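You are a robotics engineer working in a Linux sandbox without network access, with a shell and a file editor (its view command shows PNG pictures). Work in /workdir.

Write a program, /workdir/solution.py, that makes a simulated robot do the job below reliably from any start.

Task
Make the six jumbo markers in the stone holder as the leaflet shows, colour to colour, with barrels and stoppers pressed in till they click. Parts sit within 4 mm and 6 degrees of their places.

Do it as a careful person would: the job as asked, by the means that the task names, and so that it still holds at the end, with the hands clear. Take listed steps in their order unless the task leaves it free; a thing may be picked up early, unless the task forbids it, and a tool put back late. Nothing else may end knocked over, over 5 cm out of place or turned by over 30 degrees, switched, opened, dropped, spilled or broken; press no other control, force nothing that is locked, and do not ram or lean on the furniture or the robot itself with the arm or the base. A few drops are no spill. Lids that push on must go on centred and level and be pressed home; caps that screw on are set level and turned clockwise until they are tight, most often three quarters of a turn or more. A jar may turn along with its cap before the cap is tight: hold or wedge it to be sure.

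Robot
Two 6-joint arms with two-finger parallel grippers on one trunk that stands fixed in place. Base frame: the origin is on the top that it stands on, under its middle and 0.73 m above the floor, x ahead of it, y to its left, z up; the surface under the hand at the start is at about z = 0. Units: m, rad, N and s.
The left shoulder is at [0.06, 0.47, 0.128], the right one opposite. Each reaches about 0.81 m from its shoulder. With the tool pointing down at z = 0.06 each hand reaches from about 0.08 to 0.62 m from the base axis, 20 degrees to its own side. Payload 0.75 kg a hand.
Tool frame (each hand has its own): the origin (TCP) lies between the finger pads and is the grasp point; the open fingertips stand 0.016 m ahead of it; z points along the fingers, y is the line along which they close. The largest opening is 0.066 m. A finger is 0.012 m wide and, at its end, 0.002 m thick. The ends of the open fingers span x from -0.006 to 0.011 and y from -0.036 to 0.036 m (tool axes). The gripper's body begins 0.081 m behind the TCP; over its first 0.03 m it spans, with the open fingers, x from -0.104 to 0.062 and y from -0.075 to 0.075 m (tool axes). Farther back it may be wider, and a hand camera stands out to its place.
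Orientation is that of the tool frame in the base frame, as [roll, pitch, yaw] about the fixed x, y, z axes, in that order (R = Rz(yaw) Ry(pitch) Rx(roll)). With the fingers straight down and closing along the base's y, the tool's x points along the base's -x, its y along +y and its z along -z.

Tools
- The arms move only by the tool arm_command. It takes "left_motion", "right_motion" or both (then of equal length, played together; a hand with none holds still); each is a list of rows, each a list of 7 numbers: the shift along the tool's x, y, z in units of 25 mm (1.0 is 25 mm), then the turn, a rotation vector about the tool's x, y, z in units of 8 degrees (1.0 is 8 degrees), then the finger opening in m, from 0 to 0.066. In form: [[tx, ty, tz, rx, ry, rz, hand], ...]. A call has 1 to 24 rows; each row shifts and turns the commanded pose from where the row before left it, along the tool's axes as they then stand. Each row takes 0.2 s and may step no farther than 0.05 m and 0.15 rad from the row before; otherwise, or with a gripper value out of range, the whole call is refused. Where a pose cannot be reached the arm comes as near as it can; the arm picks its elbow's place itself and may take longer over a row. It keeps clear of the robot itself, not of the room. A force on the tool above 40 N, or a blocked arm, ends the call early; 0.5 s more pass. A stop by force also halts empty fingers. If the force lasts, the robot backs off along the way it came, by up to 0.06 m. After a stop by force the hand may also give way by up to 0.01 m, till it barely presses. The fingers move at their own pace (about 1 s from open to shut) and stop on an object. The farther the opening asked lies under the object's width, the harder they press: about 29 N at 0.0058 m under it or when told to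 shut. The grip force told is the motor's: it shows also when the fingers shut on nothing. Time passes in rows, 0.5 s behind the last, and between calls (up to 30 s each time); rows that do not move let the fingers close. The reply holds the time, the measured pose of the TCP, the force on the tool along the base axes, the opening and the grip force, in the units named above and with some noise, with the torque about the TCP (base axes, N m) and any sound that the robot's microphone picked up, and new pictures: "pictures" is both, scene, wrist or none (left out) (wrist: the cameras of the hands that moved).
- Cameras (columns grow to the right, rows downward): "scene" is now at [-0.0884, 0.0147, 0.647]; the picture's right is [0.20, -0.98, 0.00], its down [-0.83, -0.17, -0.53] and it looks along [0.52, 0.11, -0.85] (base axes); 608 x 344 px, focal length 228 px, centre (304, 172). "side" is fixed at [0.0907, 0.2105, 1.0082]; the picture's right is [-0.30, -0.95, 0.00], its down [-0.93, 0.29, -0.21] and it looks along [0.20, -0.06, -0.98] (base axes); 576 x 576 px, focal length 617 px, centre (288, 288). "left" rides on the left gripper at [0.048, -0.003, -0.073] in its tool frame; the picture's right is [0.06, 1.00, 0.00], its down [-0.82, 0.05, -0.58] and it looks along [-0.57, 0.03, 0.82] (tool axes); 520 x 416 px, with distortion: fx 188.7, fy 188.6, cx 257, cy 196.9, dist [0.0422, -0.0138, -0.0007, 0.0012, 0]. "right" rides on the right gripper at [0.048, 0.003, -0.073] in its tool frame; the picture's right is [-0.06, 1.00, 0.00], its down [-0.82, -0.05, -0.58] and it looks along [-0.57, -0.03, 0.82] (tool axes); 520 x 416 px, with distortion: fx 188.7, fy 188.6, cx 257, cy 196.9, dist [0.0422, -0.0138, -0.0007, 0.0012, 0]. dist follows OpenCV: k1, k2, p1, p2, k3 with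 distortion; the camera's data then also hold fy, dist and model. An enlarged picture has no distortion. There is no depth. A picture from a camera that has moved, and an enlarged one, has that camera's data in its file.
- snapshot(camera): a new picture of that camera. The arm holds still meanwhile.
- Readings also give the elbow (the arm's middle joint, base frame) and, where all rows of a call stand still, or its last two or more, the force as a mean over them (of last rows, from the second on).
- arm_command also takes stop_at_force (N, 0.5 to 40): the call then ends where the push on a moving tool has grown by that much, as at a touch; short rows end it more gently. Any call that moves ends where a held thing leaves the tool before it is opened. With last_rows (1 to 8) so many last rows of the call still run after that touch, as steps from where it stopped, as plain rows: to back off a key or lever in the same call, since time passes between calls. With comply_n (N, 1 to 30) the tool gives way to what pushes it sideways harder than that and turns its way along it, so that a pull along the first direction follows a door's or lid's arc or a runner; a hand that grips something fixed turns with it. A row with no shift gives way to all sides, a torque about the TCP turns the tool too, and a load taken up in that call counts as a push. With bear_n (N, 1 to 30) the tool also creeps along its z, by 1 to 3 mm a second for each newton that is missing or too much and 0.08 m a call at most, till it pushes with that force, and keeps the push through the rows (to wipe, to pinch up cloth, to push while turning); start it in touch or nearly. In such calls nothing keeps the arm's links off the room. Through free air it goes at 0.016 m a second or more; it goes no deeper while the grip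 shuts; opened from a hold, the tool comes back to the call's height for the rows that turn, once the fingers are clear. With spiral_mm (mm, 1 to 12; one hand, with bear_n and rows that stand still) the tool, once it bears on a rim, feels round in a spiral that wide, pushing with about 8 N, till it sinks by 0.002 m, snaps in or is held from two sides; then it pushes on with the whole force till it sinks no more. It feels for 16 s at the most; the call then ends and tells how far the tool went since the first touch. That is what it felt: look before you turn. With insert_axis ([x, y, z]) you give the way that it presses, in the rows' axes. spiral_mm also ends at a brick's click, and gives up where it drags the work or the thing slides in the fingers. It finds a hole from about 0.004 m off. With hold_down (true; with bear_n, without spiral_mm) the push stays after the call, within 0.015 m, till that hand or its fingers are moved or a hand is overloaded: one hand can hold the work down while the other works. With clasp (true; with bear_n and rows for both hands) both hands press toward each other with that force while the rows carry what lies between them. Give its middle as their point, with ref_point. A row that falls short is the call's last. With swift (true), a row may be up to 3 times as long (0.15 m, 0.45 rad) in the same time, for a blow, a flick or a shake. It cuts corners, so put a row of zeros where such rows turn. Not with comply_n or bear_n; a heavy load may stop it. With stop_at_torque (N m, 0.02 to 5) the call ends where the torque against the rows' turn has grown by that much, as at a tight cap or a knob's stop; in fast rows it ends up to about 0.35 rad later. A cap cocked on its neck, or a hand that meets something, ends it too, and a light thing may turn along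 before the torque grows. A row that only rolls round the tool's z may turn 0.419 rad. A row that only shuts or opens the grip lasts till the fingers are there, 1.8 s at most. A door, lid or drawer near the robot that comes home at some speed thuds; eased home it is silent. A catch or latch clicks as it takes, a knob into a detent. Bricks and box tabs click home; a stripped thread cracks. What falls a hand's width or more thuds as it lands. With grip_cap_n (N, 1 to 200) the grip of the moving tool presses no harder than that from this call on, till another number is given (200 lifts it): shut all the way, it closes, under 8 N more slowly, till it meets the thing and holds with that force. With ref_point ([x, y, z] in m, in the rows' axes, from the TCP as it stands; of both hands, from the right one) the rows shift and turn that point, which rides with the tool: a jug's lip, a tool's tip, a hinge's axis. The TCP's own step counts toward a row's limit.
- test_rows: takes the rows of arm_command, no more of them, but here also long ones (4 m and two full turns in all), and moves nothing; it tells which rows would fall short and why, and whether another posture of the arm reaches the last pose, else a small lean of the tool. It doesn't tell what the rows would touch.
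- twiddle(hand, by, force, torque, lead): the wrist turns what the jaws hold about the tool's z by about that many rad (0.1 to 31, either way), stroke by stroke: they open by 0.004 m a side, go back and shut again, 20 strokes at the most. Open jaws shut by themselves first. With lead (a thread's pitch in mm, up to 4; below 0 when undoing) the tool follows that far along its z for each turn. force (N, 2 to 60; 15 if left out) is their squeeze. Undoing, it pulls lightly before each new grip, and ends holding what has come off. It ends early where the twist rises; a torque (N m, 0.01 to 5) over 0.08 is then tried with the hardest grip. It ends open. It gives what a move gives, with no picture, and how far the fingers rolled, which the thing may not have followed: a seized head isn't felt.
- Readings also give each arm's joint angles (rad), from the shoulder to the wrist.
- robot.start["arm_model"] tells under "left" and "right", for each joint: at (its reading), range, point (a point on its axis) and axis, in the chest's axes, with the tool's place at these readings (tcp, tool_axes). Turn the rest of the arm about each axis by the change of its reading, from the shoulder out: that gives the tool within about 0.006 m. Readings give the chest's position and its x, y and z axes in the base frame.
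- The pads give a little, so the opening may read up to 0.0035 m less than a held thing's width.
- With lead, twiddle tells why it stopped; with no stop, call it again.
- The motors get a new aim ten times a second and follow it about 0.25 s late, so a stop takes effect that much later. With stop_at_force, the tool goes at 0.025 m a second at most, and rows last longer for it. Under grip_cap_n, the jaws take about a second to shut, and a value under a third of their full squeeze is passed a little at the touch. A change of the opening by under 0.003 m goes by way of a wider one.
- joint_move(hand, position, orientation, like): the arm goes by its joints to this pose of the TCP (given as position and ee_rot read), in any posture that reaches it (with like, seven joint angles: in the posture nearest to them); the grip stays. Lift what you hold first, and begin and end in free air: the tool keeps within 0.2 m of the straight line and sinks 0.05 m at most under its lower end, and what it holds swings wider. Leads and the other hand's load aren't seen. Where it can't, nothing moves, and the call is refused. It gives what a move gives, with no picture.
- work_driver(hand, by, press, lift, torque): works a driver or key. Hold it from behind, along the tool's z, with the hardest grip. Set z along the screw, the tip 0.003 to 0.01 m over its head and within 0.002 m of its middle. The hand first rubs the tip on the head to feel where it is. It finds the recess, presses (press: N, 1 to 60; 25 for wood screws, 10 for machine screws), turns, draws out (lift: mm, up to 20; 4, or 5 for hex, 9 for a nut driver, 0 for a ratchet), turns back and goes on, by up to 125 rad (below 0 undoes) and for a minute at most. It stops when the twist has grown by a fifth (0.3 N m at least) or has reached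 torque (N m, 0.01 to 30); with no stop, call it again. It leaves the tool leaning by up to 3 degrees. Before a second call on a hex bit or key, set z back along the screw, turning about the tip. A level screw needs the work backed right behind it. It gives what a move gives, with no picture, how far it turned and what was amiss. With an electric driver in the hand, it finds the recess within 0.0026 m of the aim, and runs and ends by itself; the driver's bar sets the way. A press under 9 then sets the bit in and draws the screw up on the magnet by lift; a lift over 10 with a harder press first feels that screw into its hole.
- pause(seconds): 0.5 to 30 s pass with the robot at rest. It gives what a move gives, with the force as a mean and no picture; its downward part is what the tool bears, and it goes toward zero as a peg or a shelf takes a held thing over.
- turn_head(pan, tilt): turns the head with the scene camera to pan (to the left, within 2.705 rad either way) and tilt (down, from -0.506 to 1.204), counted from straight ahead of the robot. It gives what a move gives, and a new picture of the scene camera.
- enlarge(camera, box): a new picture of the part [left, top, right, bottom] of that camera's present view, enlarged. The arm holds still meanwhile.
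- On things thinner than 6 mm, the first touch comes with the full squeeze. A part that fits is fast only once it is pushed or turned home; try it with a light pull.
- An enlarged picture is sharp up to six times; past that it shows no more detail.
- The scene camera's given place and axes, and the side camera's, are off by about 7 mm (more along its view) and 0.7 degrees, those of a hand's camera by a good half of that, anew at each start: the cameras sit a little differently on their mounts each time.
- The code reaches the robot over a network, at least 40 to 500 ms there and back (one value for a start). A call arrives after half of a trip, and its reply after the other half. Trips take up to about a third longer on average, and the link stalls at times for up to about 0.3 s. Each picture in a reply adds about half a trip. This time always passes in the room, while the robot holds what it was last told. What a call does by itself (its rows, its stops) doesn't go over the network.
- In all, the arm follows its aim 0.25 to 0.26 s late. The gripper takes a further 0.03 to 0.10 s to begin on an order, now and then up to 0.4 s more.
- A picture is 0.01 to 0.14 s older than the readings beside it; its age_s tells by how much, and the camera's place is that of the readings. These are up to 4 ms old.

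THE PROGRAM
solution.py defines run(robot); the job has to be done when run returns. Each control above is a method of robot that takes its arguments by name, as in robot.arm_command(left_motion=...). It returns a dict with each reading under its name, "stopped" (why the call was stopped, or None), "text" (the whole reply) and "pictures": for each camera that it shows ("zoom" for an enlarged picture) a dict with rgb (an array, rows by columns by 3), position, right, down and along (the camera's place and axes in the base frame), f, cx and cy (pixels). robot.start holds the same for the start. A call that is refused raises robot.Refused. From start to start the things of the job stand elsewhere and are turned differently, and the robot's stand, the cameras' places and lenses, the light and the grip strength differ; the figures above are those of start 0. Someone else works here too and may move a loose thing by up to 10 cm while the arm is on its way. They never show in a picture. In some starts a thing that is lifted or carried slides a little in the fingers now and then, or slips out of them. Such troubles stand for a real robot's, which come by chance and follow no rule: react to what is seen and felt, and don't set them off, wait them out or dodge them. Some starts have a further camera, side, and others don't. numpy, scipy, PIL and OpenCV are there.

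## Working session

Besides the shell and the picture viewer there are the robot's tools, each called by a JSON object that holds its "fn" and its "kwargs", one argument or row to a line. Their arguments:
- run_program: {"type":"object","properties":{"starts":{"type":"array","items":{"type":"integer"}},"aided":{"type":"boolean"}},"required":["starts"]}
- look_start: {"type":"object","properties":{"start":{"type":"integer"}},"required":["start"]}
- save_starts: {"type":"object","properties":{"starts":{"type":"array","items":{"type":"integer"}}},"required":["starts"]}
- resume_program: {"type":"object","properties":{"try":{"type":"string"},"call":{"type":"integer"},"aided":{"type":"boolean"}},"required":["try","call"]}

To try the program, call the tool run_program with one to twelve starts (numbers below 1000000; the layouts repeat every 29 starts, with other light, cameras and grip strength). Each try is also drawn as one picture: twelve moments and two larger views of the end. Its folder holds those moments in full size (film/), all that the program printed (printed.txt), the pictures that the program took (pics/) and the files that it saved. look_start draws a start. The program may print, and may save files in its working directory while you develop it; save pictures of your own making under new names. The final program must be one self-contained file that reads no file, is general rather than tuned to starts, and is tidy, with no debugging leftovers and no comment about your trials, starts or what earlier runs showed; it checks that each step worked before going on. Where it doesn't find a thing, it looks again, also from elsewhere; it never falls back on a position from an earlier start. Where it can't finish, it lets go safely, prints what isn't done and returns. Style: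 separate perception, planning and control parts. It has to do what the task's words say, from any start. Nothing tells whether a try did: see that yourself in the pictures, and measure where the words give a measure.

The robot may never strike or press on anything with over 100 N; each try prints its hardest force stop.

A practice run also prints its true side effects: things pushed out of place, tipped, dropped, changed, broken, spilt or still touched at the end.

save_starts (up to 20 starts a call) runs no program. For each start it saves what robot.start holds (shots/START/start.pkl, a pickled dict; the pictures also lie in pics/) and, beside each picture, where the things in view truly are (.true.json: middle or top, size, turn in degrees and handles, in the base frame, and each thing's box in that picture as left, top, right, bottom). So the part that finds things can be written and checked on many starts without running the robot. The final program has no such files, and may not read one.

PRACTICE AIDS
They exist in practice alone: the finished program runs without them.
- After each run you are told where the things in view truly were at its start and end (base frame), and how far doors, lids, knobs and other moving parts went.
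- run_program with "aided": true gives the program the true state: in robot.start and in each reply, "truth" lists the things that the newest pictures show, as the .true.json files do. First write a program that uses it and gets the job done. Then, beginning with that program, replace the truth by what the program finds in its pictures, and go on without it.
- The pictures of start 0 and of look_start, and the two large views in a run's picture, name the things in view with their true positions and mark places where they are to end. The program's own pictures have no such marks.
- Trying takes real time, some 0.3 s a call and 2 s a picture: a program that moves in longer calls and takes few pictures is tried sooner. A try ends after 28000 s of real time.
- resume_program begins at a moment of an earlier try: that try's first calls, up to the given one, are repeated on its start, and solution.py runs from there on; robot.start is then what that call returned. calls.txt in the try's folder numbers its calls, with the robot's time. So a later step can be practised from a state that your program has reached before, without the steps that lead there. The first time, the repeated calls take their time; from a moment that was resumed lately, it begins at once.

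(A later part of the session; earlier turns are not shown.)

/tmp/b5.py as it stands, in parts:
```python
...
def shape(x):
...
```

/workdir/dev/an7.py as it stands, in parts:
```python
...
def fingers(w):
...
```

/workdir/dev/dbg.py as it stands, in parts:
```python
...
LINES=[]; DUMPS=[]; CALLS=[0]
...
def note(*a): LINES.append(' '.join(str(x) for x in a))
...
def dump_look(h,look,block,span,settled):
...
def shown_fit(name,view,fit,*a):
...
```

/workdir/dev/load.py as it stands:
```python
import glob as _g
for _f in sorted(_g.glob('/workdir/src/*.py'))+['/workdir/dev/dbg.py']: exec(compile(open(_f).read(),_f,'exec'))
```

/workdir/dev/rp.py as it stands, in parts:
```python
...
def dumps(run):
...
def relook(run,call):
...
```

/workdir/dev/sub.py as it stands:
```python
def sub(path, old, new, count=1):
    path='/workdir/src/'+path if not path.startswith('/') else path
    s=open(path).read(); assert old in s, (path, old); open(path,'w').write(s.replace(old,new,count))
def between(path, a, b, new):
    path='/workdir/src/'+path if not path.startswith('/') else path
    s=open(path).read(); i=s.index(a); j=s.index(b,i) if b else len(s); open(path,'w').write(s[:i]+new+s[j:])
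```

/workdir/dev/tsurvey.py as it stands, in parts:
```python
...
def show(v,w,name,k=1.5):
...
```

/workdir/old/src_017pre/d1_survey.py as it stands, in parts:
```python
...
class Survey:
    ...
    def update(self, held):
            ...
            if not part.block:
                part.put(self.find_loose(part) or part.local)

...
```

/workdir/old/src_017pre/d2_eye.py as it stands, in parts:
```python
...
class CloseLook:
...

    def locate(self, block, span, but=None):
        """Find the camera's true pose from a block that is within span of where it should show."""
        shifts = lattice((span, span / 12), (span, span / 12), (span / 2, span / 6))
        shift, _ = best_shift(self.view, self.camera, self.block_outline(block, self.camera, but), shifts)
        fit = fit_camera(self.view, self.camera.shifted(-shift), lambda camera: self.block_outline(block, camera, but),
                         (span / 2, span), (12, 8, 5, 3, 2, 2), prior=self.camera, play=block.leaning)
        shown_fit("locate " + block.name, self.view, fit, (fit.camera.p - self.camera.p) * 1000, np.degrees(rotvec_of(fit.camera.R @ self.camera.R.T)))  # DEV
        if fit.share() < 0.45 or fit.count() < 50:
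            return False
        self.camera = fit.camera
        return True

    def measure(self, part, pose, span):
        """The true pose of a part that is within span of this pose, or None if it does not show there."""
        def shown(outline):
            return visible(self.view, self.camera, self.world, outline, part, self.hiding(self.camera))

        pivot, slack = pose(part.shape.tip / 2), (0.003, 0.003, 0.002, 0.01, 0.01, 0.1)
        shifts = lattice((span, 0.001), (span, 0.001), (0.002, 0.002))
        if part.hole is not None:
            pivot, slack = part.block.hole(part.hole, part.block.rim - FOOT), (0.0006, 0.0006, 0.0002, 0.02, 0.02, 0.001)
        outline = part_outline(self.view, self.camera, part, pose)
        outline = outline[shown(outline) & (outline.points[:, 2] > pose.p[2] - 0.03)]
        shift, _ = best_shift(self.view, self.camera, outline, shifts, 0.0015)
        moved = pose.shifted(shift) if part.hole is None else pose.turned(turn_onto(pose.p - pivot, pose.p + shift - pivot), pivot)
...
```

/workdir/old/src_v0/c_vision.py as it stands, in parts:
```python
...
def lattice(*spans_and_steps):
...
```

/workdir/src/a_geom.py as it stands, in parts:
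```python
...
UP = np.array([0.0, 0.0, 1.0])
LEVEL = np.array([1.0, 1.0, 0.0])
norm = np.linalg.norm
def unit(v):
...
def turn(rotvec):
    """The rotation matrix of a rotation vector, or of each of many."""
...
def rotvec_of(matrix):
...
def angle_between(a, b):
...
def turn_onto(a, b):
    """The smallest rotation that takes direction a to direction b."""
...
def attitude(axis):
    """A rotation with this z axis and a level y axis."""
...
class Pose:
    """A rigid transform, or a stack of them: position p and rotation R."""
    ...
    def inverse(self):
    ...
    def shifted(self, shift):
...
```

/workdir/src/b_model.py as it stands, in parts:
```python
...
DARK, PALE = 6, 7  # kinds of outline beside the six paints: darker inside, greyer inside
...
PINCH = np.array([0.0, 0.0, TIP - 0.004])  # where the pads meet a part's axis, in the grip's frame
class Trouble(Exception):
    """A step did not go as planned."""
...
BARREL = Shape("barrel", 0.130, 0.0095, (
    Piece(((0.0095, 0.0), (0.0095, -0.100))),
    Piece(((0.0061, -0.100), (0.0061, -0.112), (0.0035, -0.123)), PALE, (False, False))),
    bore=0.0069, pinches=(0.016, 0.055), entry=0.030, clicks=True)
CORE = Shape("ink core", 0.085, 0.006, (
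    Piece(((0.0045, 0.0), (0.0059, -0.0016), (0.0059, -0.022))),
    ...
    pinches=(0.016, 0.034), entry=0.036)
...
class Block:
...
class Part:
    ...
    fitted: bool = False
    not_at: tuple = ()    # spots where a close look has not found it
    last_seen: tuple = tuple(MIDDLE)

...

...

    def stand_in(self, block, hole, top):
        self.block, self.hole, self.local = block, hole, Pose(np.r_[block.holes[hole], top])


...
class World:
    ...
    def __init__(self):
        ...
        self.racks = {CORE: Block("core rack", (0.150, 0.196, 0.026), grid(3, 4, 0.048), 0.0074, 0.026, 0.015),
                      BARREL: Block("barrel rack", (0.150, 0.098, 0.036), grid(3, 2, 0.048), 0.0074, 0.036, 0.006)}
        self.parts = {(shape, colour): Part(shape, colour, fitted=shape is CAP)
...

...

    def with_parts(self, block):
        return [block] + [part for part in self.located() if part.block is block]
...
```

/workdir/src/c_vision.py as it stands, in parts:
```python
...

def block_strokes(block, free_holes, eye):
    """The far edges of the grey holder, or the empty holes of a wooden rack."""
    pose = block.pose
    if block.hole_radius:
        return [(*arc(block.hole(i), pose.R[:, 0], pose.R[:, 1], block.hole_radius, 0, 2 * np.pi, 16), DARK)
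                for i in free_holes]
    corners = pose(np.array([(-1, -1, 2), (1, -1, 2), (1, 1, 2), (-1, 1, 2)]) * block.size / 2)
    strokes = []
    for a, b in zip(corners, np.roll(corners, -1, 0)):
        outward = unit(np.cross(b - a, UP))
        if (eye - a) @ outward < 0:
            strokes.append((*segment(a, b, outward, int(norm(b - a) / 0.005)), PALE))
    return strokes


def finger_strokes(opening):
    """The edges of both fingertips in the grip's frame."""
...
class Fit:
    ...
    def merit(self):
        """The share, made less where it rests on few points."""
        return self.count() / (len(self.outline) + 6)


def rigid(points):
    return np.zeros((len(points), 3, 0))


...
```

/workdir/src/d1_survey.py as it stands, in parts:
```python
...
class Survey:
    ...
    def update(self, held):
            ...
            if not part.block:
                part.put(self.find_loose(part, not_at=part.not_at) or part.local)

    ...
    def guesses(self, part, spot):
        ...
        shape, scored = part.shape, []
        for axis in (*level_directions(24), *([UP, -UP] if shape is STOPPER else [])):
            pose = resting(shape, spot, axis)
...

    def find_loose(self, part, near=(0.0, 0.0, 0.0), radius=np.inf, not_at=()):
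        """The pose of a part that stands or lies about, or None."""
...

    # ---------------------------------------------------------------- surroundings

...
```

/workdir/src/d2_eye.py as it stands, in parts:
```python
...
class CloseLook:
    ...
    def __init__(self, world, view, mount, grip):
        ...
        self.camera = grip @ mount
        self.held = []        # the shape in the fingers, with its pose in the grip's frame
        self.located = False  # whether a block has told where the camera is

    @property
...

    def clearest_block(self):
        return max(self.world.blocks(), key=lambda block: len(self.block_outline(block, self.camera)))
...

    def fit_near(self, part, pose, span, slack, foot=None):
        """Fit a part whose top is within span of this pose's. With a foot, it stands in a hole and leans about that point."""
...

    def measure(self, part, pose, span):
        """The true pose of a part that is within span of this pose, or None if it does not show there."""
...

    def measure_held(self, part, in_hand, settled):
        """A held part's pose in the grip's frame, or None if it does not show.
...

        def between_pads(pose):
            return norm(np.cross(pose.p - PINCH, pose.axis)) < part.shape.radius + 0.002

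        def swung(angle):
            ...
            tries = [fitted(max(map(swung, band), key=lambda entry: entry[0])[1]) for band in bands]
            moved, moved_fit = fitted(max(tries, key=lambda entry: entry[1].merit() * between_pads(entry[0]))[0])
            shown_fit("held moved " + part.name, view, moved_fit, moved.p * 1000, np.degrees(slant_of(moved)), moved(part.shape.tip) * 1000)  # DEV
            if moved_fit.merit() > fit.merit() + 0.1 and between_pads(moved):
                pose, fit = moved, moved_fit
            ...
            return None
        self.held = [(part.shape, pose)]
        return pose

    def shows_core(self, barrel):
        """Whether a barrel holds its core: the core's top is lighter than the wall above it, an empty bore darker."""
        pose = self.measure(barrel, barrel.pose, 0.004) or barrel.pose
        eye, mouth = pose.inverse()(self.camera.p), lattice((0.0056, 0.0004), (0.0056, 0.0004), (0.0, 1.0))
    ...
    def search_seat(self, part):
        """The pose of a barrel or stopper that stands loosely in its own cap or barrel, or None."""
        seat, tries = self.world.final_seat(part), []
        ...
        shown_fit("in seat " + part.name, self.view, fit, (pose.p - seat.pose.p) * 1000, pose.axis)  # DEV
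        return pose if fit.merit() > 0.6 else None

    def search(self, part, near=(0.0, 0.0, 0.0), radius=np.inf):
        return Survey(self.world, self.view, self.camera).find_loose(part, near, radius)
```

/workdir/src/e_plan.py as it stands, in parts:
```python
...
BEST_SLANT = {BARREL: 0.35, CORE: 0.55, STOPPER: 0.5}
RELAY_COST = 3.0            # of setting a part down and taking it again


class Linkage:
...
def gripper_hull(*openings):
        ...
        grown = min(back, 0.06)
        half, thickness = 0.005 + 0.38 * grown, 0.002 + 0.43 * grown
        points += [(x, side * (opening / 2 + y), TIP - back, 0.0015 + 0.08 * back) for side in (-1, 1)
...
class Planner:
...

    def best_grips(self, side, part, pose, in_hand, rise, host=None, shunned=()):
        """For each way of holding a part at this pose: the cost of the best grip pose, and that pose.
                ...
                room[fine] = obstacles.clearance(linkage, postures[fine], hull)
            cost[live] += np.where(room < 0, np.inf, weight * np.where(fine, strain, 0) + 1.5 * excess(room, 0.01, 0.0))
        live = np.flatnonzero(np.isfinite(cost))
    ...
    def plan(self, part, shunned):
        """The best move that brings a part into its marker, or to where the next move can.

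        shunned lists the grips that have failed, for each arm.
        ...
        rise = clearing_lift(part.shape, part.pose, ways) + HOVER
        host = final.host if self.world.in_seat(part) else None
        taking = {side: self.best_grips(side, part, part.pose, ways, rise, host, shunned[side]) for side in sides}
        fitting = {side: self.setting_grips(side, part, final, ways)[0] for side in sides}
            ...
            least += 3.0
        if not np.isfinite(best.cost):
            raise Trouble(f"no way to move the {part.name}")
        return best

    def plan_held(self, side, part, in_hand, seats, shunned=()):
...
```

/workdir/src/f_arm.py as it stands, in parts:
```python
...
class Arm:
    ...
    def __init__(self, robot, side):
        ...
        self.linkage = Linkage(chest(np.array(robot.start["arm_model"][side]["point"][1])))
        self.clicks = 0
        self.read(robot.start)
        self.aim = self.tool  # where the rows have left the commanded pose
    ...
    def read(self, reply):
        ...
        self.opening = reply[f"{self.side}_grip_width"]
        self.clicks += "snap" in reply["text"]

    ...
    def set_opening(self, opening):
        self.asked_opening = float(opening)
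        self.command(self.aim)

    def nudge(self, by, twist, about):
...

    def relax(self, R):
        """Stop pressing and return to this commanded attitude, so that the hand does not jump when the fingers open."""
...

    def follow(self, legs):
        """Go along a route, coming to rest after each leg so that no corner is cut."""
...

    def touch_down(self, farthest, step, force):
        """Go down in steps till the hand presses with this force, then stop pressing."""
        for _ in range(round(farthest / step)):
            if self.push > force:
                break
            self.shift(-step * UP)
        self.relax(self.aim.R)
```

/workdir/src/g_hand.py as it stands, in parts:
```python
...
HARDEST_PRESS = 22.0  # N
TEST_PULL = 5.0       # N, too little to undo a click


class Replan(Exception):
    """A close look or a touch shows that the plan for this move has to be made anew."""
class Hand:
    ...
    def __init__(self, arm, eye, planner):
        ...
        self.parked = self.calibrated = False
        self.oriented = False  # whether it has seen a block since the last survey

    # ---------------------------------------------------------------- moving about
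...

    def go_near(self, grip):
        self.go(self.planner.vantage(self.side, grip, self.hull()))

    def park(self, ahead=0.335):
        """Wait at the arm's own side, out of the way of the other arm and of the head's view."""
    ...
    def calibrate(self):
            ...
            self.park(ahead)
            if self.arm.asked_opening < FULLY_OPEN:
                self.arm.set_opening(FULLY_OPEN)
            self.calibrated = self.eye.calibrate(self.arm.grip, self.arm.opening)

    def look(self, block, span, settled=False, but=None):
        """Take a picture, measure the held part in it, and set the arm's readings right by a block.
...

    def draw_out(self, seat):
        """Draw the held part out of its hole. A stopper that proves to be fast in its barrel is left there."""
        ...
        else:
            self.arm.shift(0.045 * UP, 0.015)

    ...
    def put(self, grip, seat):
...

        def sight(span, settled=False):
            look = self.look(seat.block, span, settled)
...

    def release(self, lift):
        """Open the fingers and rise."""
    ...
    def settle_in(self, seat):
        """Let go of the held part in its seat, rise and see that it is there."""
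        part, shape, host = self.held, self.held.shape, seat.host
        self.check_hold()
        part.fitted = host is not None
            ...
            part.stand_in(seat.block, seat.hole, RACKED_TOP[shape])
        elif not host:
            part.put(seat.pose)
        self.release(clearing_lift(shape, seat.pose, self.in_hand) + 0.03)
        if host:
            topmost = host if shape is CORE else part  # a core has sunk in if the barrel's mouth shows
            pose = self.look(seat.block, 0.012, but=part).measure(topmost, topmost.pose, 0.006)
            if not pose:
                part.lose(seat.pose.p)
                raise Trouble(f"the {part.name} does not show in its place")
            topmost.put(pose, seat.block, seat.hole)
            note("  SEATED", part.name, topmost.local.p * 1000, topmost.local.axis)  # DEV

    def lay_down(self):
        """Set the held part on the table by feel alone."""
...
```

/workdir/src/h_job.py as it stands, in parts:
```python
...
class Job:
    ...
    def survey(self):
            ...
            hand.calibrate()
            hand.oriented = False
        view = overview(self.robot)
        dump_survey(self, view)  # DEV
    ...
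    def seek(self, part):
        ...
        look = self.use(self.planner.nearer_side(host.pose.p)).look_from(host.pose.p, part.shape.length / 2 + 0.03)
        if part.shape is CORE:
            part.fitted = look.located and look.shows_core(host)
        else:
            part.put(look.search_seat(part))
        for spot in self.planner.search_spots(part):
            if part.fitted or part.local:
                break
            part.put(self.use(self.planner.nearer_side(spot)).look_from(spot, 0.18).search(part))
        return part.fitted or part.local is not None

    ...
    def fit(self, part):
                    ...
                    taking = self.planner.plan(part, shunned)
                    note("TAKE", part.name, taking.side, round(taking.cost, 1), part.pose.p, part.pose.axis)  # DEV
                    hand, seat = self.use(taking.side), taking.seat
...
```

```bash
cd /workdir; export OMP_NUM_THREADS=1 OPENBLAS_NUM_THREADS=1; cat > /tmp/t9.py <<'E'
exec(open('/workdir/dev/rp.py').read())
res={}
for n in range(1019,1031):
    run=f'017_start{n}'
    for d in dumps(run):
        if d['kind']!='look' or d['span']>0.013: continue
        f=[f for f in d['fits'] if f[1].startswith('locate') and 'rack' in f[1] and f[0]==d['call']]
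        if not f or f[0][3].sum()<120 or d['span']!=0.012: continue
        _,w,look=relook(run,d['call']); b=w.named[f[0][1][7:]]
        if not look.locate(b,0.012): continue
        c=b.pose(np.array([(-1,-1,2),(1,-1,2),(1,1,2),(-1,1,2)])*b.size/2)
        for i,(p,q) in enumerate(zip(c,np.roll(c,-1,0))):
            out=unit(np.cross(q-p,UP))
            if (look.camera.p-p)@out<0.02: continue
            o=Outline([(*segment(p,q,-out,30),DARK)]); o=o[visible(look.view,look.camera,w,o)]
            if len(o)<8: continue
            found,nrm,ok=find_edges(look.view,look.camera,o,10)
            px=look.view.pixels(look.camera,o.points); per=((look.view.pixels(look.camera,o.points+0.001*out)-px)*nrm).sum(1)
            m=((found-px)*nrm).sum(1)/per
            res.setdefault((b.name,'y' if i%2==0 else 'x'),[]).append((round(float(np.median(m[ok])),1) if ok.any() else None,round(float(ok.mean()),1)))
for k,v in res.items(): print(k,len(v),np.median([a for a,b in v if a is not None]),v[:40])
E
python3 /tmp/t9.py
```

```text
('barrel rack', 'y') 28 1.2 [(4.0, 1.0), (1.4, 0.3), (1.0, 0.6), (1.0, 0.5), (None, 0.0), (None, 0.0), (3.8, 0.9), (1.2, 0.9), (4.2, 0.5), (1.1, 0.8), (1.1, 0.9), (0.9, 1.0), (3.1, 0.9), (1.1, 1.0), (None, 0.0), (1.3, 0.1), (1.0, 0.0), (4.2, 0.8), (None, 0.0), (1.1, 0.4), (1.2, 0.9), (1.2, 0.6), (1.0, 0.9), (1.1, 0.1), (1.2, 0.2), (1.0, 0.7), (3.8, 0.9), (3.8, 0.8)]
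('core rack', 'x') 11 0.1 [(0.0, 1.0), (0.3, 1.0), (-0.1, 1.0), (0.2, 1.0), (-0.0, 1.0), (0.1, 1.0), (0.3, 1.0), (0.4, 1.0), (0.0, 1.0), (-0.0, 1.0), (0.1, 1.0)]
('barrel rack', 'x') 4 1.35 [(2.6, 0.4), (3.0, 0.4), (0.1, 1.0), (0.1, 1.0)]
('core rack', 'y') 2 0.0 [(-0.0, 0.9), (-0.0, 1.0)]
```

```bash
cd /workdir; export OMP_NUM_THREADS=1 OPENBLAS_NUM_THREADS=1; cat > /tmp/e2.py <<'E'
exec(open('/workdir/dev/sub.py').read())
sub('b_model.py','(0.150, 0.098, 0.036)','(0.150, 0.100, 0.036)')
sub('b_model.py','''    def with_parts(self, block):''','''    def block_beside(self, spot, within=0.06):
        return min((block for block in self.blocks() if block.covers(spot, within)),
                   key=lambda block: norm(spot - block.pose.p), default=None)

    def with_parts(self, block):''')
sub('b_model.py','''    not_at: tuple = ()    # spots where a close look has not found it''','''    not_at: tuple = ()    # spots where it was thought to be and could not be had''')
sub('b_model.py','''    def stand_in(self''','''    def doubt_place(self):
        middle = self.pose(self.shape.tip / 2)
        self.not_at += (middle,)
        self.lose(middle)

    def stand_in(self''')
between('c_vision.py','def block_strokes','def finger_strokes','''def block_strokes(block, free_holes, eye):
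    """The far edges of the grey holder, or a wooden rack's empty holes and the top edges of its shaded sides."""
    pose, wooden = block.pose, block.hole_radius > 0
    strokes = [(*arc(block.hole(i), pose.R[:, 0], pose.R[:, 1], block.hole_radius, 0, 2 * np.pi, 16), DARK)
               for i in free_holes if wooden]
    corners = pose(np.array([(-1, -1, 2), (1, -1, 2), (1, 1, 2), (-1, 1, 2)]) * block.size / 2)
    for a, b in zip(corners, np.roll(corners, -1, 0)):
        outward = unit(np.cross(b - a, UP))
        if wooden and (eye - a) @ outward > 0.35 * (eye - a)[2]:
            strokes.append((*segment(a, b, -outward, int(norm(b - a) / 0.006)), DARK))
        elif not wooden and (eye - a) @ outward < 0:
            strokes.append((*segment(a, b, outward, int(norm(b - a) / 0.005)), PALE))
    return strokes


''')
sub('d1_survey.py','self.find_loose(part, not_at=part.not_at)','self.find_loose(part)')
sub('d1_survey.py','''*([UP, -UP] if shape is STOPPER else [])):''','''*{BARREL: [-UP], CORE: [UP], STOPPER: [UP, -UP]}[shape]):''')
between('d1_survey.py','''    def find_loose''','''    # ---------------------------------------------------------------- surroundings''','''    def find_loose(self, part, near=None):
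        """The pose of a part that stands or lies about, or None. Unless it is sought near a spot, its doubted places count less."""
        area = ~self.world.behind_leaflet(TABLE)
        if near is not None:
            area &= norm((TABLE - near) * LEVEL, axis=-1) < 0.13
        tries = [self.try_pose(part, pose) for spot in self.seeds(part, area) for pose in self.guesses(part, spot)]
        if near is None:
            tries = [(merit - 0.2 * sum(norm(pose(part.shape.tip / 2) - spot) < 0.025 for spot in part.not_at), pose)
                     for merit, pose in tries]
        merit, pose = max(tries, key=lambda entry: entry[0], default=(0.0, None))
        note("  found", part.name, round(merit, 2), sorted([round(float(t[0]), 2) for t in tries])[::-1][:8])  # DEV
        return pose if merit > 0.6 else None

''')
sub('d2_eye.py','''        self.held = []        # the shape in the fingers, with its pose in the grip's frame
        self.located = False  # whether a block has told where the camera is
''','''        self.held = []      # the shape in the fingers, with its pose in the grip's frame
        self.located = 0.0  # how surely a block has told where the camera is, from 0 to 1
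''')
between('d2_eye.py','    def clearest_block','    def fit_near','''    def locate(self, block, span, but=None):
        """Find the camera's true pose from a block that is within span of where it should show."""
        def outline_from(camera):
            return self.block_outline(block, camera, but)

        def plausible(fit):
            jump = self.grip.inverse() @ fit.camera @ self.mount.inverse()
            return norm(jump.p) < span + 0.003 and norm(rotvec_of(jump.R)) < 0.05 + 5 * span

        shifts = lattice((span, span / 12), (span, span / 12), (span / 2, span / 6))
        shift, _ = best_shift(self.view, self.camera, outline_from(self.camera), shifts)
        fits = [fit_camera(self.view, start, outline_from, (span / 2, span), (12, 8, 5, 3, 2, 2),
                           prior=self.camera, play=block.leaning)
                for start in [self.camera] + [self.camera.shifted(-shift)] * bool(norm(shift) > 0.002)]
        fit = max(fits, key=lambda fit: fit.worth() - 1000 * (not plausible(fit)))
        shown_fit("locate " + block.name, self.view, fit, (fit.camera.p - self.camera.p) * 1000, np.degrees(rotvec_of(fit.camera.R @ self.camera.R.T)), plausible(fit))  # DEV
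        if plausible(fit) and fit.share() > 0.45 and fit.count() > 20 + 750 * span:
            self.camera, self.located = fit.camera, min(fit.count() / 200, 1.0)
        return self.located > 0

    def should_show(self, block):
        return len(self.block_outline(block, self.camera)) > 120

''')
sub('c_vision.py','''        return self.count() / (len(self.outline) + 6)
''','''        return self.count() / (len(self.outline) + 6)

    def worth(self):
        """The points that match, less most of those that do not."""
        return self.count() - 0.7 * (len(self.outline) - self.count())
''')
between('d2_eye.py','    def measure(self','    def measure_held','''    def fit_standing(self, part, pose, span):
        if part.hole is None:
            return self.fit_near(part, pose, span, (0.003, 0.003, 0.002, 0.01, 0.01, 0.1))
        foot = part.block.hole(part.hole, part.block.rim - FOOT)
        return self.fit_near(part, pose, span, (0.0006, 0.0006, 0.0002, 0.02, 0.02, 0.001), foot)

    def measure(self, part, span):
        """The true pose of a part that is within span of where it is thought to be, or None if it does not show there."""
        found, fit = self.fit_standing(part, part.pose, span)
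        shown_fit("measure " + part.name, self.view, fit, (found.p - part.pose.p) * 1000, found.axis)  # DEV
        return found if fit.share() > 0.45 and fit.count() > 20 else None

    def shows_bore(self, host):
        """Whether nothing stands out of a cap or barrel."""
        _, fit = self.fit_standing(host, host.pose, 0.004)
        rim = fit.matched[fit.outline.kinds == DARK]
        note("  bore", host.name, rim.sum(), len(rim))  # DEV
        return rim.sum() > 0.6 * len(rim) + 2

''')
sub('d2_eye.py','''        def between_pads(pose):
            return norm(np.cross(pose.p - PINCH, pose.axis)) < part.shape.radius + 0.002
''','''        def worth(pose, fit):
            between_pads = norm(np.cross(pose.p - PINCH, pose.axis)) < part.shape.radius + 0.002
            return fit.worth() - 25 * angle_between(pose.axis, in_hand.axis) - 1000 * (not between_pads)
''')
sub('d2_eye.py','''key=lambda entry: entry[1].merit() * between_pads(entry[0]))[0])''','''key=lambda entry: worth(*entry))[0])''')
sub('d2_eye.py','''            if moved_fit.merit() > fit.merit() + 0.1 and between_pads(moved):''','''            if worth(moved, moved_fit) > worth(pose, fit) + 6:''')
sub('d2_eye.py','''        self.held = [(part.shape, pose)]
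        return pose
''','''        self.held = [(part.shape, pose)]
        silhouette = cv2.convexHull(view.pixels(mount, fit.outline.points).astype(np.int32))
        cv2.fillConvexPoly(view.paints[part.colour], silhouette, 0.0)  # so that it is not taken for its cap or barrel
        return pose
''')
sub('d2_eye.py','self.measure(barrel, barrel.pose, 0.004)','self.measure(barrel, 0.004)')
sub('d2_eye.py','''        return pose if fit.merit() > 0.6 else None

    def search(self, part, near=(0.0, 0.0, 0.0), radius=np.inf):
        return Survey(self.world, self.view, self.camera).find_loose(part, near, radius)''','''        return pose if fit.merit() > 0.6 else None

    def search(self, part, near=None):
        return Survey(self.world, self.view, self.camera).find_loose(part, near)''')
sub('d2_eye.py','"""The pose of a barrel or stopper that stands loosely in its own cap or barrel, or None."""','"""The pose of a part that stands loosely in its own cap or barrel, or None."""')

# planning
sub('e_plan.py','half, thickness = 0.005 + 0.38 * grown,','half, thickness = max(0.006, 0.005 + 0.38 * grown),')
sub('e_plan.py','''RELAY_COST = 3.0            # of setting a part down and taking it again
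''','''RELAY_COST = 3.0            # of setting a part down and taking it again
LEEWAY = 0.003              # how far off its middle a loose part may be gripped, to keep the fingers off its neighbour
''')
sub('e_plan.py','''    def best_grips(self, side, part, pose, in_hand, rise, host=None, shunned=()):''','''    def best_grips(self, side, part, pose, in_hand, rise, host=None, shunned=(), leeway=0.0):''')
sub('e_plan.py','np.where(room < 0, np.inf,','np.where(room < -leeway, np.inf,')
sub('e_plan.py','''        """The best move that brings a part into its marker, or to where the next move can.
''','''        """The best move that brings a part into its marker, or to where the next move can; None if there is none.
''')
sub('e_plan.py','''        host = final.host if self.world.in_seat(part) else None
        taking = {side: self.best_grips(side, part, part.pose, ways, rise, host, shunned[side]) for side in sides}''','''        host, leeway = final.host if self.world.in_seat(part) else None, 0.0 if part.block else LEEWAY
        taking = {side: self.best_grips(side, part, part.pose, ways, rise, host, shunned[side], leeway) for side in sides}''')
sub('e_plan.py','''        if not np.isfinite(best.cost):
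            raise Trouble(f"no way to move the {part.name}")
        return best
''','''        return best if np.isfinite(best.cost) else None

    def eased(self, side, part, grip):
        """A grip on a loose part, shifted and turned a little where that gives the fingers more room; and that room."""
        linkage, steps = self.linkages[side], lattice((1.0, 0.5), (1.0, 0.5))
        turned = Pose(R=turn(0.1 * steps[:, :1] * UP) @ grip.R)
        grips = turned.shifted(grip(PINCH) - turned(PINCH) + LEEWAY * steps[:, 1:] * unit(np.cross(grip.R[:, 1], UP)))
        postures, strain = linkage.postures(grips)
        hull = gripper_hull(2 * part.shape.radius, working_opening(part.shape))
        room = np.where(np.isfinite(strain), self.obstacles(part).clearance(linkage, postures, hull), -1.0)
        best = np.argmax(np.minimum(room, 0.005) - 0.0005 * norm(steps, axis=1))
        note("  eased", steps[best], room[best] * 1000, room[len(room) // 2] * 1000)  # DEV
        return grips[best], room[best]
''')

# arm
sub('f_arm.py','''        self.clicks = 0
''','''        self.clicks = 0       # those that were heard, less those that were heard to come undone
''')
sub('f_arm.py','''self.clicks += "snap" in reply["text"]''','''self.clicks += reply["text"].count("snap") - reply["text"].count("pop")''')
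sub('f_arm.py','''        self.asked_opening = float(opening)
        self.command(self.aim)
''','''        if opening != self.asked_opening:
            self.asked_opening = float(opening)
            self.command(self.aim)
''')
between('f_arm.py','    def relax','    def follow','''    def lead(self):
        """How the commanded pose lies from the measured one."""
        return self.tool.inverse() @ self.aim

    def relax(self, lead):
        """Gently stop pressing, so that the hand does not jump when the fingers open: go back to the lead before the touch."""
        self.command(self.tool @ lead, stride=0.004)

''')
between('f_arm.py','    def touch_down','','''    def touch_down(self, farthest, step, force):
        """Go down in steps till the hand presses with this force, then stop pressing."""
        lead = self.lead()
        for _ in range(round(farthest / step)):
            if self.push > force:
                break
            lead = self.lead() if self.push < 1.0 else lead
            self.shift(-step * UP)
        self.relax(lead)

    def draw_up(self, height):
        """Rise on a straight line. As the joints' friction changes sides, the hand would swing toward the shoulder."""
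        start = self.tool.p
        self.shift(0.003 * unit((start - self.linkage.shoulder) * LEVEL) + 0.014 * UP)
        for _ in range(8):
            if self.tool.p[2] > start[2] + height:
                break
            self.shift(0.7 * (start - self.tool.p) * LEVEL + 0.012 * UP)


''')
E
python3 /tmp/e2.py; grep -h 'heard' runs/017_start*/trace.txt | sed 's/.*heard/heard/' | sort | uniq -c; grep -rh -i 'pop\|snap' runs/017_start1020/printed.txt | head -3; cat dev/load.py; head -c 1500 runs/017_start1020/calls.txt
```

```text
      3 heard: pop
    133 heard: snap
import glob as _g
for _f in sorted(_g.glob('/workdir/src/*.py'))+['/workdir/dev/dbg.py']: exec(compile(open(_f).read(),_f,'exec'))
1 1.1 s arm_command
2 4.5 s arm_command
3 4.7 s enlarge
4 8.5 s arm_command
5 9.4 s arm_command
6 9.5 s enlarge
7 11.3 s turn_head
8 11.8 s enlarge
9 12.0 s enlarge
10 12.2 s enlarge
11 12.4 s enlarge
12 31.3 s arm_command
13 32.3 s arm_command
14 32.5 s enlarge
15 34.6 s arm_command
16 35.5 s arm_command
17 35.6 s enlarge
18 37.5 s arm_command
19 38.3 s arm_command
20 39.2 s arm_command
21 40.0 s arm_command
22 40.2 s enlarge
23 42.1 s arm_command
24 43.0 s arm_command
25 43.9 s arm_command
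26 44.8 s arm_command
27 46.0 s arm_command
28 47.5 s arm_command
29 49.3 s arm_command
30 53.4 s arm_command
31 54.7 s arm_command
32 54.8 s enlarge
33 56.5 s arm_command
34 57.3 s arm_command
35 57.5 s enlarge
36 59.1 s arm_command
37 60.0 s arm_command
38 60.9 s arm_command
39 61.7 s arm_command
40 61.8 s enlarge
41 63.6 s arm_command
42 64.5 s arm_command
43 65.3 s arm_command
44 66.2 s arm_command
45 67.1 s arm_command
46 68.0 s arm_command
47 68.8 s arm_command
48 69.7 s arm_command
49 70.5 s arm_command
50 71.4 s arm_command
51 72.2 s arm_command
52 73.1 s arm_command
53 74.1 s arm_command
54 75.2 s arm_command
55 75.3 s enlarge
56 77.6 s arm_command
57 82.5 s arm_command
58 82.6 s enlarge
59 84.7 s arm_command
60 85.5 s arm_command
61 85.6 s enlarge
62 87.5 s arm_command
63 88.4 s arm_command
64 89.3 s arm_command
65 90.2 s arm_command
66 90.3 s enlarge
67 92.3 s arm_command
68 93.1 s arm_command
69 94.0 s arm_command
70 94.8 s arm_command
71 95.9 s arm_command
72 97.2 s arm_comma
```

```bash
cd /workdir; export OMP_NUM_THREADS=1 OPENBLAS_NUM_THREADS=1; cat > /tmp/e3.py <<'E'
exec(open('/workdir/dev/sub.py').read())
sub('g_hand.py','''TEST_PULL = 5.0       # N, too little to undo a click
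''','''TEST_PULL = 5.0       # N, too little to undo a click
# How far a hand may be from where it is thought to be: at first, after a move across the table, and after a look.
UNSURE, FORETOLD, SEEN = 0.04, 0.016, 0.006
''')
sub('g_hand.py','''        self.oriented = False  # whether it has seen a block since the last survey
''','''        self.oriented = False  # whether the last block that it looked for was in its place
        self.doubt = UNSURE
''')
sub('g_hand.py','''    def go_near(self, grip):
        self.go(''','''    def go_near(self, grip):
        self.arm.linkage.expect(grip)
        self.doubt = FORETOLD if self.oriented else UNSURE
        self.go(''')
sub('g_hand.py','''            if self.arm.asked_opening < FULLY_OPEN:
                self.arm.set_opening(FULLY_OPEN)
''','''            self.arm.set_opening(FULLY_OPEN)
''')
between('g_hand.py','    def look(self','    def draw_out','''    def look(self, block, settled=False, but=None):
        """Take a picture, measure the held part in it, and set the arm's readings right by a block if that shows."""
        look = self.eye.look(self.world, self.arm.grip, self.arm.opening)
        dump_look(self, look, block, self.doubt, settled)  # DEV
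        if self.held:
            self.check_hold()
            in_hand = look.measure_held(self.held, self.in_hand, settled)
            if in_hand is None:
                raise Replan
            self.in_hand = in_hand
        if block and look.locate(block, self.doubt, but):
            self.arm.linkage.correct(self.arm.tool, look.grip, look.located)
            self.oriented, self.doubt = True, SEEN
            note("  offset", self.side, self.arm.linkage.offset * 1000, np.degrees(rotvec_of(self.arm.linkage.grip_in_tool.R)))  # DEV
        elif block and look.should_show(block):
            self.oriented = False
            raise Trouble(f"the {block.name} is not where it was")
        return look

    def look_from(self, spot, distance):
        """A look down at a spot with open fingers."""
        self.arm.asked_opening = FULLY_OPEN
        self.go_near(self.planner.pointing_at(self.side, spot, distance, 0.2))
        return self.look(self.world.block_beside(spot))

    def refind(self, part, first=False):
        """Bring a part's pose up to date with a look; a loose one is sought farther if need be."""
        in_hole = part.block or self.world.in_seat(part)
        look = self.look(part.block or self.world.block_beside(part.pose.p))
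        pose = None if first and not in_hole else look.measure(part, self.doubt)
        if not pose and not in_hole:
            pose = look.search(part, part.pose.p)
        if not pose:
            part.doubt_place()
            raise Trouble(f"the {part.name} is not where it was")
        error = (part.pose(part.shape.tip / 2) - pose(part.shape.tip / 2)) * LEVEL
        if not look.located and norm(error) < self.doubt:  # the part is then the best landmark for what stands beside it
            self.arm.linkage.offset += error
            self.doubt, pose = SEEN, pose.shifted(error)
        part.put(pose, part.block, part.hole)

    # ---------------------------------------------------------------- taking

    def take(self, part, grip):
        """Take a part by this grip pose and draw it out of its hole."""
        arm, shape, planned = self.arm, part.shape, part.pose
        lift = clearing_lift(shape, planned, grip.inverse() @ planned)

        def goal(gap=-lift):
            pose = part.pose
            if angle_between(pose.axis, planned.axis) > 0.25 or norm(pose.p - planned.p) > 0.025:
                raise Replan
            swing = np.eye(3) if part.upright else turn_onto(planned.axis, pose.axis)
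            return grip.turned(swing, planned.p).shifted(pose.p - planned.p + (lift + gap) * UP)

        if not (self.oriented or part.block):
            self.look_from(self.world.block_beside(planned.p, np.inf).pose.p, 0.2)
        arm.asked_opening = working_opening(shape)
        self.go_near(goal(HOVER))
        self.refind(part, first=True)
        self.go(goal(HOVER - 0.006))
        self.refind(part)
        if not (part.block or self.world.in_seat(part)):
            (grip, room), planned = self.planner.eased(self.side, part, goal()), part.pose
            if room < -LEEWAY:
                raise Replan
        arm.lower(goal(NEAR - 0.006), PINCH, 0.003)
        self.refind(part)
        arm.lower(goal(), PINCH, 0.0025)
        arm.set_opening(0.0)
        if abs(arm.opening - 2 * shape.radius + 0.0015) > 0.003:
            arm.set_opening(working_opening(shape))
            raise Trouble(f"the fingers did not close on the {part.name}")
        found = arm.grip.inverse() @ part.pose
        self.held, self.in_hand = part, Pose(found.p * (1, 0, 1), attitude(unit(found.axis * (1, 0, 1))))
        note("  took", part.name, found.p * 1000, np.degrees(slant_of(found)), found.axis)  # DEV
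        in_seat, by_block = self.world.in_seat(part), self.world.block_beside(part.pose.p, 0.03)
        part.put(None)
        if by_block:
            self.draw_out(self.world.final_seat(part) if in_seat else None)

''')
sub('g_hand.py','self.arm.shift(0.045 * UP, 0.015)','self.arm.draw_up(0.033)')
between('g_hand.py','''        def sight(span''','    def release','''        def sight(settled=False):
            look = self.look(seat.block, settled)
            if look.located and seat.host and seat.host.shape is BARREL:
                seat.host.put(look.measure(seat.host, 0.003) or seat.host.pose, seat.block, seat.hole)

        self.go_near(goal(HOVER).shifted(-0.05 * grip.axis * LEVEL))  # from farther back, more of the block shows
        self.look(seat.block)
        self.go(goal(HOVER))
        sight()
        if not seat.depth:
            arm.lower(goal(0.012), PINCH, 0.004)
            arm.touch_down(0.03, 0.002, 2.5)
            return self.settle_in(seat)
        if self.doubt > SEEN:
            raise Replan
        arm.lower(goal(NEAR), self.in_hand(part.shape.tip), 0.002)
        sight(settled=True)
        arm.lower(goal(0.0015), self.in_hand(part.shape.tip), 0.0008 if part.shape is STOPPER else 0.0015)
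        start = goal(0.0) @ self.in_hand
        if self.click_in(start, seat) if part.shape.clicks and seat.host else self.insert(start, seat):
            self.settle_in(seat)
        else:
            self.draw_out(seat)

    def insert(self, start, seat, to_click=False):
        """Lead the held part down from the mouth of its hole, where it has the start pose; whether it arrives.

        The soft joints give way under the push, which each step makes up for.
        """
        arm, shape, clicks = self.arm, self.held.shape, self.arm.clicks
        pinch, lead, facing = -pinch_of(self.in_hand) * UP, arm.lead(), arm.grip.R
        for _ in range(40):
            self.check_hold()
            pose = arm.grip @ self.in_hand
            depth = (start.p - pose.p) @ start.axis
            note("  depth", round(depth * 1000, 1), "push", round(arm.push, 1), "tip", (pose(shape.tip) - start(shape.tip)) * 1000, "top", (pose.p - start.p) * 1000)  # DEV
            allowed = HARDEST_PRESS if to_click and depth > 0.5 * seat.depth else TOUCH
            if arm.clicks > clicks or arm.push > allowed or depth > seat.depth + (0.008 if to_click else -0.003):
                break
            steered = shape.tip + (pinch - shape.tip) * np.clip(depth / 0.015, 0.0, 1.0)
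            sideways = (start(steered - depth * UP) - pose(steered)) * LEVEL
            step, pressing = 0.003 if shape is STOPPER or depth < 0.002 else 0.005, arm.push > 2.5
            arm.nudge((0.9 if pressing else 0.5) * sideways - step * start.axis,
                      0.8 * pressing * rotvec_of(facing @ arm.grip.R.T), PINCH)
        arrived = arm.clicks > clicks if to_click else depth > seat.depth - 0.003
        arm.relax(lead)
        return arrived

    def click_in(self, start, seat):
        """Press the held part in till it clicks, and again if that comes undone as the hand relaxes or opens."""
        arm, clicks = self.arm, self.arm.clicks
        for _ in range(4):
            if not self.insert(start, seat, to_click=True):
                break
            if arm.clicks > clicks:
                arm.set_opening(working_opening(self.held.shape))
            if arm.clicks > clicks:
                return True
            arm.set_opening(0.0)
        return False

''')
between('g_hand.py','''        if host:
            topmost''','    def lay_down','''        if not host:
            return
        look = self.look(seat.block, but=part)
        topmost = host if shape is CORE else part
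        pose = look.measure(topmost, SEEN)
        if self.arm.clicks < clicks or not pose or (shape is CORE and not look.shows_bore(host)):
            part.lose(seat.pose.p)
            raise Trouble(f"the {part.name} does not show in its place")
        topmost.put(pose, seat.block, seat.hole)
        note("  SEATED", part.name, topmost.local.p * 1000, topmost.local.axis)  # DEV

''')
sub('g_hand.py','''part, shape, host = self.held, self.held.shape, seat.host
''','''part, shape, host, clicks = self.held, self.held.shape, seat.host, self.arm.clicks
''')
sub('h_job.py','''            hand.oriented = False
''','')
sub('h_job.py','''        if part.shape is CORE:
            part.fitted = look.located and look.shows_core(host)
        else:
            part.put(look.search_seat(part))
        for spot in self.planner.search_spots(part):
            if part.fitted or part.local:
                break
            part.put(self.use(self.planner.nearer_side(spot)).look_from(spot, 0.18).search(part))
''','''        if not look.shows_bore(host):
            part.put(look.search_seat(part))
        elif part.shape is CORE:
            part.fitted = look.shows_core(host)
        for tried, spot in enumerate(self.planner.search_spots(part)):
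            if part.fitted or part.local:
                break
            look = self.use(self.planner.nearer_side(spot)).look_from(spot, 0.18)
            part.put(look.search(part, None if tried else spot))
''')
sub('h_job.py','''                    note("TAKE"''','''                    if not taking:
                        part.doubt_place()
                        raise Trouble(f"there is no way to take the {part.name} where it seems to be")
                    note("TAKE"''')
E
python3 /tmp/e3.py; sed -n 1,400p src/g_hand.py | grep -n 'topmost\|def ' ; cat dev/bench.py; cat dev/tsurvey.py; cat dev/feas.py
```

```text
19:    def __init__(self, arm, eye, planner):
29:    def hull(self):
33:    def go(self, grip):
37:    def go_near(self, grip):
42:    def park(self, ahead=0.335):
50:    def holding(self):
57:    def check_hold(self):
64:    def calibrate(self):
74:    def look(self, block, settled=False, but=None):
93:    def look_from(self, spot, distance):
99:    def refind(self, part, first=False):
117:    def take(self, part, grip):
122:        def goal(gap=-lift):
155:    def draw_out(self, seat):
163:    def is_fast(self):
176:    def put(self, grip, seat):
180:        def goal(gap):
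188:        def sight(settled=False):
212:    def insert(self, start, seat, to_click=False):
236:    def click_in(self, start, seat):
249:    def release(self, lift):
255:    def settle_in(self, seat):
270:        topmost = host if shape is CORE else part
271:        pose = look.measure(topmost, SEEN)
275:        topmost.put(pose, seat.block, seat.hole)
276:        note("  SEATED", part.name, topmost.local.p * 1000, topmost.local.axis)  # DEV
278:    def lay_down(self):
exec(open('/workdir/dev/rp.py').read())
import time
def nominal(w):
    for p in w.parts.values():
        if p.block is w.holder and p.local: p.stand_in(w.holder,p.hole,FITTED_TOP[p.shape])
        elif p.block and p.local: p.stand_in(p.block,p.hole,RACKED_TOP[p.shape])
def looks(runs,step=1):
    n=0
    for run in runs:
        for d in dumps(run):
            if d['kind']=='look':
                n+=1
                if n%step==0: yield run,d['call']
exec(open('/workdir/dev/load.py').read()); exec(open('/workdir/dev/sv.py').read())
import sys,time
def show(v,w,name,k=1.5):
    cam=v.stated; o=world_outline(v,cam,w,w.blocks()+w.located()); im=draw(v,[Fit(cam,o,np.ones(len(o),bool))],k)
    px=lambda P:tuple(((v.pixels(cam,P)+.5)*k).astype(int))
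    if w.leaflet is not None: cv2.line(im,px(w.leaflet[0]),px(w.leaflet[1]),(255,0,0),2)
    for s in w.bare_spots: cv2.circle(im,px(s),2,(0,90,0),-1)
    Image.fromarray(im).save(name)
for s in map(int,sys.argv[1:]) if sys.argv[1:] else OVER:
    LINES.clear(); v=View(over(s)); w=World(); S=Survey(w,v,v.stated); t0=time.time()
    ok=[S.find_holder()]+[S.find_rack(r,sh,[w.parts[sh,c] for c in range(6)]) for sh,r in w.racks.items()]; w.leaflet=S.find_leaflet(); w.bare_spots=S.find_bare_spots(); t1=time.time()
    for c in range(6): p=w.parts[STOPPER,c]; p.put(S.find_loose(p))
    T=truth_world(saved_truth(s)); e=lambda a,b:(a.p-b.p)[:2]*1000
    print(s,ok,f'{t1-t0:.1f}s {time.time()-t1:.1f}s','n',len(w.located()),'H',e(w.holder.pose,T.holder.pose),'B',e(w.racks[BARREL].pose,T.racks[BARREL].pose),'C',e(w.racks[CORE].pose,T.racks[CORE].pose),
      'S',' '.join('none' if not p.local else ('LIE' if p.pose.axis[2]<.7 else '')+(str(e(p.pose,T.parts[STOPPER,p.colour].pose).round()) if T.parts[STOPPER,p.colour].local else '?') for p in [w.parts[STOPPER,c] for c in range(6)]),[l.split()[3] for l in LINES if l.startswith('  found')],flush=True)
    show(v,w,f'/tmp/sv{s}.png'); open(f'/tmp/sv{s}.txt','w').write('\n'.join(LINES)); pickle.dump(w,open(f'/tmp/world{s}.pkl','wb'))
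exec(open('/workdir/dev/load.py').read())
import sys,time
links={'left':Linkage(np.array([0.06,0.47,0.128])),'right':Linkage(np.array([0.06,-0.47,0.128]))}
for s in map(int,sys.argv[1:]):
    T=saved_truth(s); w=truth_world(T); w.bare_spots=np.c_[lattice((0.14,0.02),(0.26,0.02))+[0.28,0.02],np.zeros(15*27)]
    for t in T:
        if t['tilt']>45:
            c=COLOURS.index(t['name'].split()[0]); a=np.radians(t['yaw']); w.parts[STOPPER,c].put(resting(STOPPER,np.r_[t['centre'][:2],0],np.array([np.cos(a),np.sin(a),0])))
    P=Planner(w,links); out=[]; t0=time.time()
    for shape in (BARREL,CORE,STOPPER):
        for c in range(6):
            part=w.parts[shape,c]
            if not part.local: continue
            for k in range(3):
                try: m=P.plan(part,{'left':[],'right':[]})
                except Trouble: out.append('XXX'); break
                ih=m.grip.inverse()@part.pose
                out.append(f"{m.side[0]}{np.degrees(slant_of(ih)):.0f}{'d' if pinch_of(ih)>.025 else ''}:{m.cost:.1f}"+('' if m.seat.host else '>'))
                part.put(m.seat.pose,m.seat.block,m.seat.hole)
                if m.seat.host: part.stand_in(w.holder,c,FITTED_TOP[shape]); break
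            if shape is CORE: part.put(None)
        out.append('|')
    print(s,' '.join(out),f'{time.time()-t0:.0f}s',flush=True)
```

```bash
cd /workdir; export OMP_NUM_THREADS=1 OPENBLAS_NUM_THREADS=1; cat > dev/replay.py <<'E'
exec(open('/workdir/dev/rp.py').read())
import time
# replays all looks of a run with the present perception and arm model; prints what is odd
def replay(run):
    links={}; oriented={}; doubt={}; stats=[]; bores=[]
    for d in dumps(run):
        if d['kind']!='look': continue
        side=d['side']; L=links.setdefault(side,Linkage(d['shoulder']))
        O=Linkage(d['shoulder']); O.offset=d['offset']; O.grip_in_tool=Pose(*d['git']); tool=O.tool(Pose(*d['grip']))
        if d['span']>=0.016: L.expect(L.grip(tool)); doubt[side]=FORETOLD if oriented.get(side) else UNSURE
        LINES.clear(); _,w,look=relook(run,d['call']); look.camera=L.grip(tool)@look.mount
        names=[f[1] for f in d['fits'] if f[0]==d['call']]; odd=[]
        if d['held']:
            ih=Pose(*d['in_hand']); p=w.named[d['held']]; new=look.measure_held(p,ih,d['settled'])
            if new is None or norm(new(p.shape.tip)-ih(p.shape.tip))>(0.002 if d['span']<0.016 else 0.008): odd.append('held')
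        block=w.named.get(d['block']); but=None; target=None
        meas=[n[8:] for n in names if n.startswith('measure')]
        if not d['held'] and not block:
            loose=[p for p in w.located() if not p.block]
            if loose:
                target=min(loose,key=lambda p:norm(p.pose.p-look.grip.p)); block=w.block_beside(target.pose.p)
        after=not d['held'] and block is w.holder and meas and w.named[meas[0]].fitted
        if after and not (w.named[meas[0]].shape is BARREL and w.parts[CORE,w.named[meas[0]].colour].fitted): but=w.named[meas[0]]
        if block:
            if look.locate(block,doubt[side],but): L.correct(tool,look.grip,look.located); oriented[side]=True; doubt[side]=SEEN
            elif look.should_show(block): odd.append('TROUBLE'); oriented[side]=False
            else: odd.append('unlocated')
        if target:
            first=d['span']>=0.016
            pose=None if first else look.measure(target,doubt[side])
            pose=pose or look.search(target,target.pose.p)
            if pose is None: odd.append('LOST '+target.name)
            else:
                e=pose.p-target.pose.p
                if angle_between(pose.axis,target.pose.axis)>0.2 or (first and norm(e)>0.008): odd.append(f'loose {target.name} {e*1000} {pose.axis}')
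                if not look.located and norm(e*LEVEL)<doubt[side]: L.offset-=e*LEVEL; doubt[side]=SEEN
        if after and but is None:
            if not look.shows_bore(w.named[meas[0]]): odd.append('NOBORE')
            bores.append(LINES[-1].split()[-2:])
        elif after:
            if look.shows_bore(w.host(but)): odd.append('FALSEBORE')
        if odd: print(run[-4:],d['call'],d['span'],odd,'|',' | '.join(l.strip()[:110] for l in LINES if not l.startswith('   loose')),flush=True)
    print(run,'bores',' '.join('/'.join(b) for b in bores),flush=True)
for r in sys.argv[1:]: replay(r)
E
(python3 dev/replay.py 017_start10{19,20,21,22,23,24} > /tmp/r1.txt 2>&1 &); time python3 dev/replay.py 017_start10{25,26,27,28,29,30} > /tmp/r2.txt 2>&1; sleep 20; cat /tmp/r1.txt /tmp/r2.txt | cut -c1-330
```

```text
Traceback (most recent call last):
numpy._core._exceptions._UFuncOutputCastingError: Cannot cast ufunc 'multiply' output from dtype('float64') to dtype('bool') with casting rule 'same_kind'

During handling of the above exception, another exception occurred:

Traceback (most recent call last):
  File "/workdir/dev/replay.py", line 44, in <module>
    for r in sys.argv[1:]: replay(r)
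                           ~~~~~~^^^
  File "/workdir/dev/replay.py", line 25, in replay
    if look.locate(block,doubt[side],but): L.correct(tool,look.grip,look.located); oriented[side]=True; doubt[side]=SEEN
       ~~~~~~~~~~~^^^^^^^^^^^^^^^^^^^^^^^
  File "/workdir/src/d2_eye.py", line 66, in locate
    shown_fit("locate " + block.name, self.view, fit, (fit.camera.p - self.camera.p) * 1000, np.degrees(rotvec_of(fit.camera.R @ self.camera.R.T)), plausible(fit))  # DEV
    ~~~~~~~~~^^^^^^^^^^^^^^^^^^^^^^^^^^^^^^^^^^^^^^^^^^^^^^^^^^^^^^^^^^^^^^^^^^^^^^^^^^^^^^^^^^^^^^^^^^^^^^^^^^^^^^^^^^^^^^^^^^^^^^^^^^^^^^^^^^^^^^^^^^^^^^^^^^^^^^
  File "/workdir/dev/dbg.py", line 36, in shown_fit
    note('   ',name,fit.count(),round(fit.share(),2),*[np.round(x,2) for x in a])
                                                       ~~~~~~~~^^^^^
numpy._core._exceptions._UFuncOutputCastingError: Cannot cast ufunc 'multiply' output from dtype('float64') to dtype('bool') with casting rule 'same_kind'
Traceback (most recent call last):
numpy._core._exceptions._UFuncOutputCastingError: Cannot cast ufunc 'multiply' output from dtype('float64') to dtype('bool') with casting rule 'same_kind'

During handling of the above exception, another exception occurred:

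Traceback (most recent call last):
  File "/workdir/dev/replay.py", line 44, in <module>
    for r in sys.argv[1:]: replay(r)
                           ~~~~~~^^^
  File "/workdir/dev/replay.py", line 25, in replay
    if look.locate(block,doubt[side],but): L.correct(tool,look.grip,look.located); oriented[side]=True; doubt[side]=SEEN
       ~~~~~~~~~~~^^^^^^^^^^^^^^^^^^^^^^^
  File "/workdir/src/d2_eye.py", line 66, in locate
    shown_fit("locate " + block.name, self.view, fit, (fit.camera.p - self.camera.p) * 1000, np.degrees(rotvec_of(fit.camera.R @ self.camera.R.T)), plausible(fit))  # DEV
    ~~~~~~~~~^^^^^^^^^^^^^^^^^^^^^^^^^^^^^^^^^^^^^^^^^^^^^^^^^^^^^^^^^^^^^^^^^^^^^^^^^^^^^^^^^^^^^^^^^^^^^^^^^^^^^^^^^^^^^^^^^^^^^^^^^^^^^^^^^^^^^^^^^^^^^^^^^^^^^^
  File "/workdir/dev/dbg.py", line 36, in shown_fit
    note('   ',name,fit.count(),round(fit.share(),2),*[np.round(x,2) for x in a])
                                                       ~~~~~~~~^^^^^
numpy._core._exceptions._UFuncOutputCastingError: Cannot cast ufunc 'multiply' output from dtype('float64') to dtype('bool') with casting rule 'same_kind'
real	0m2.063s
user	0m1.699s
sys	0m0.288s
```

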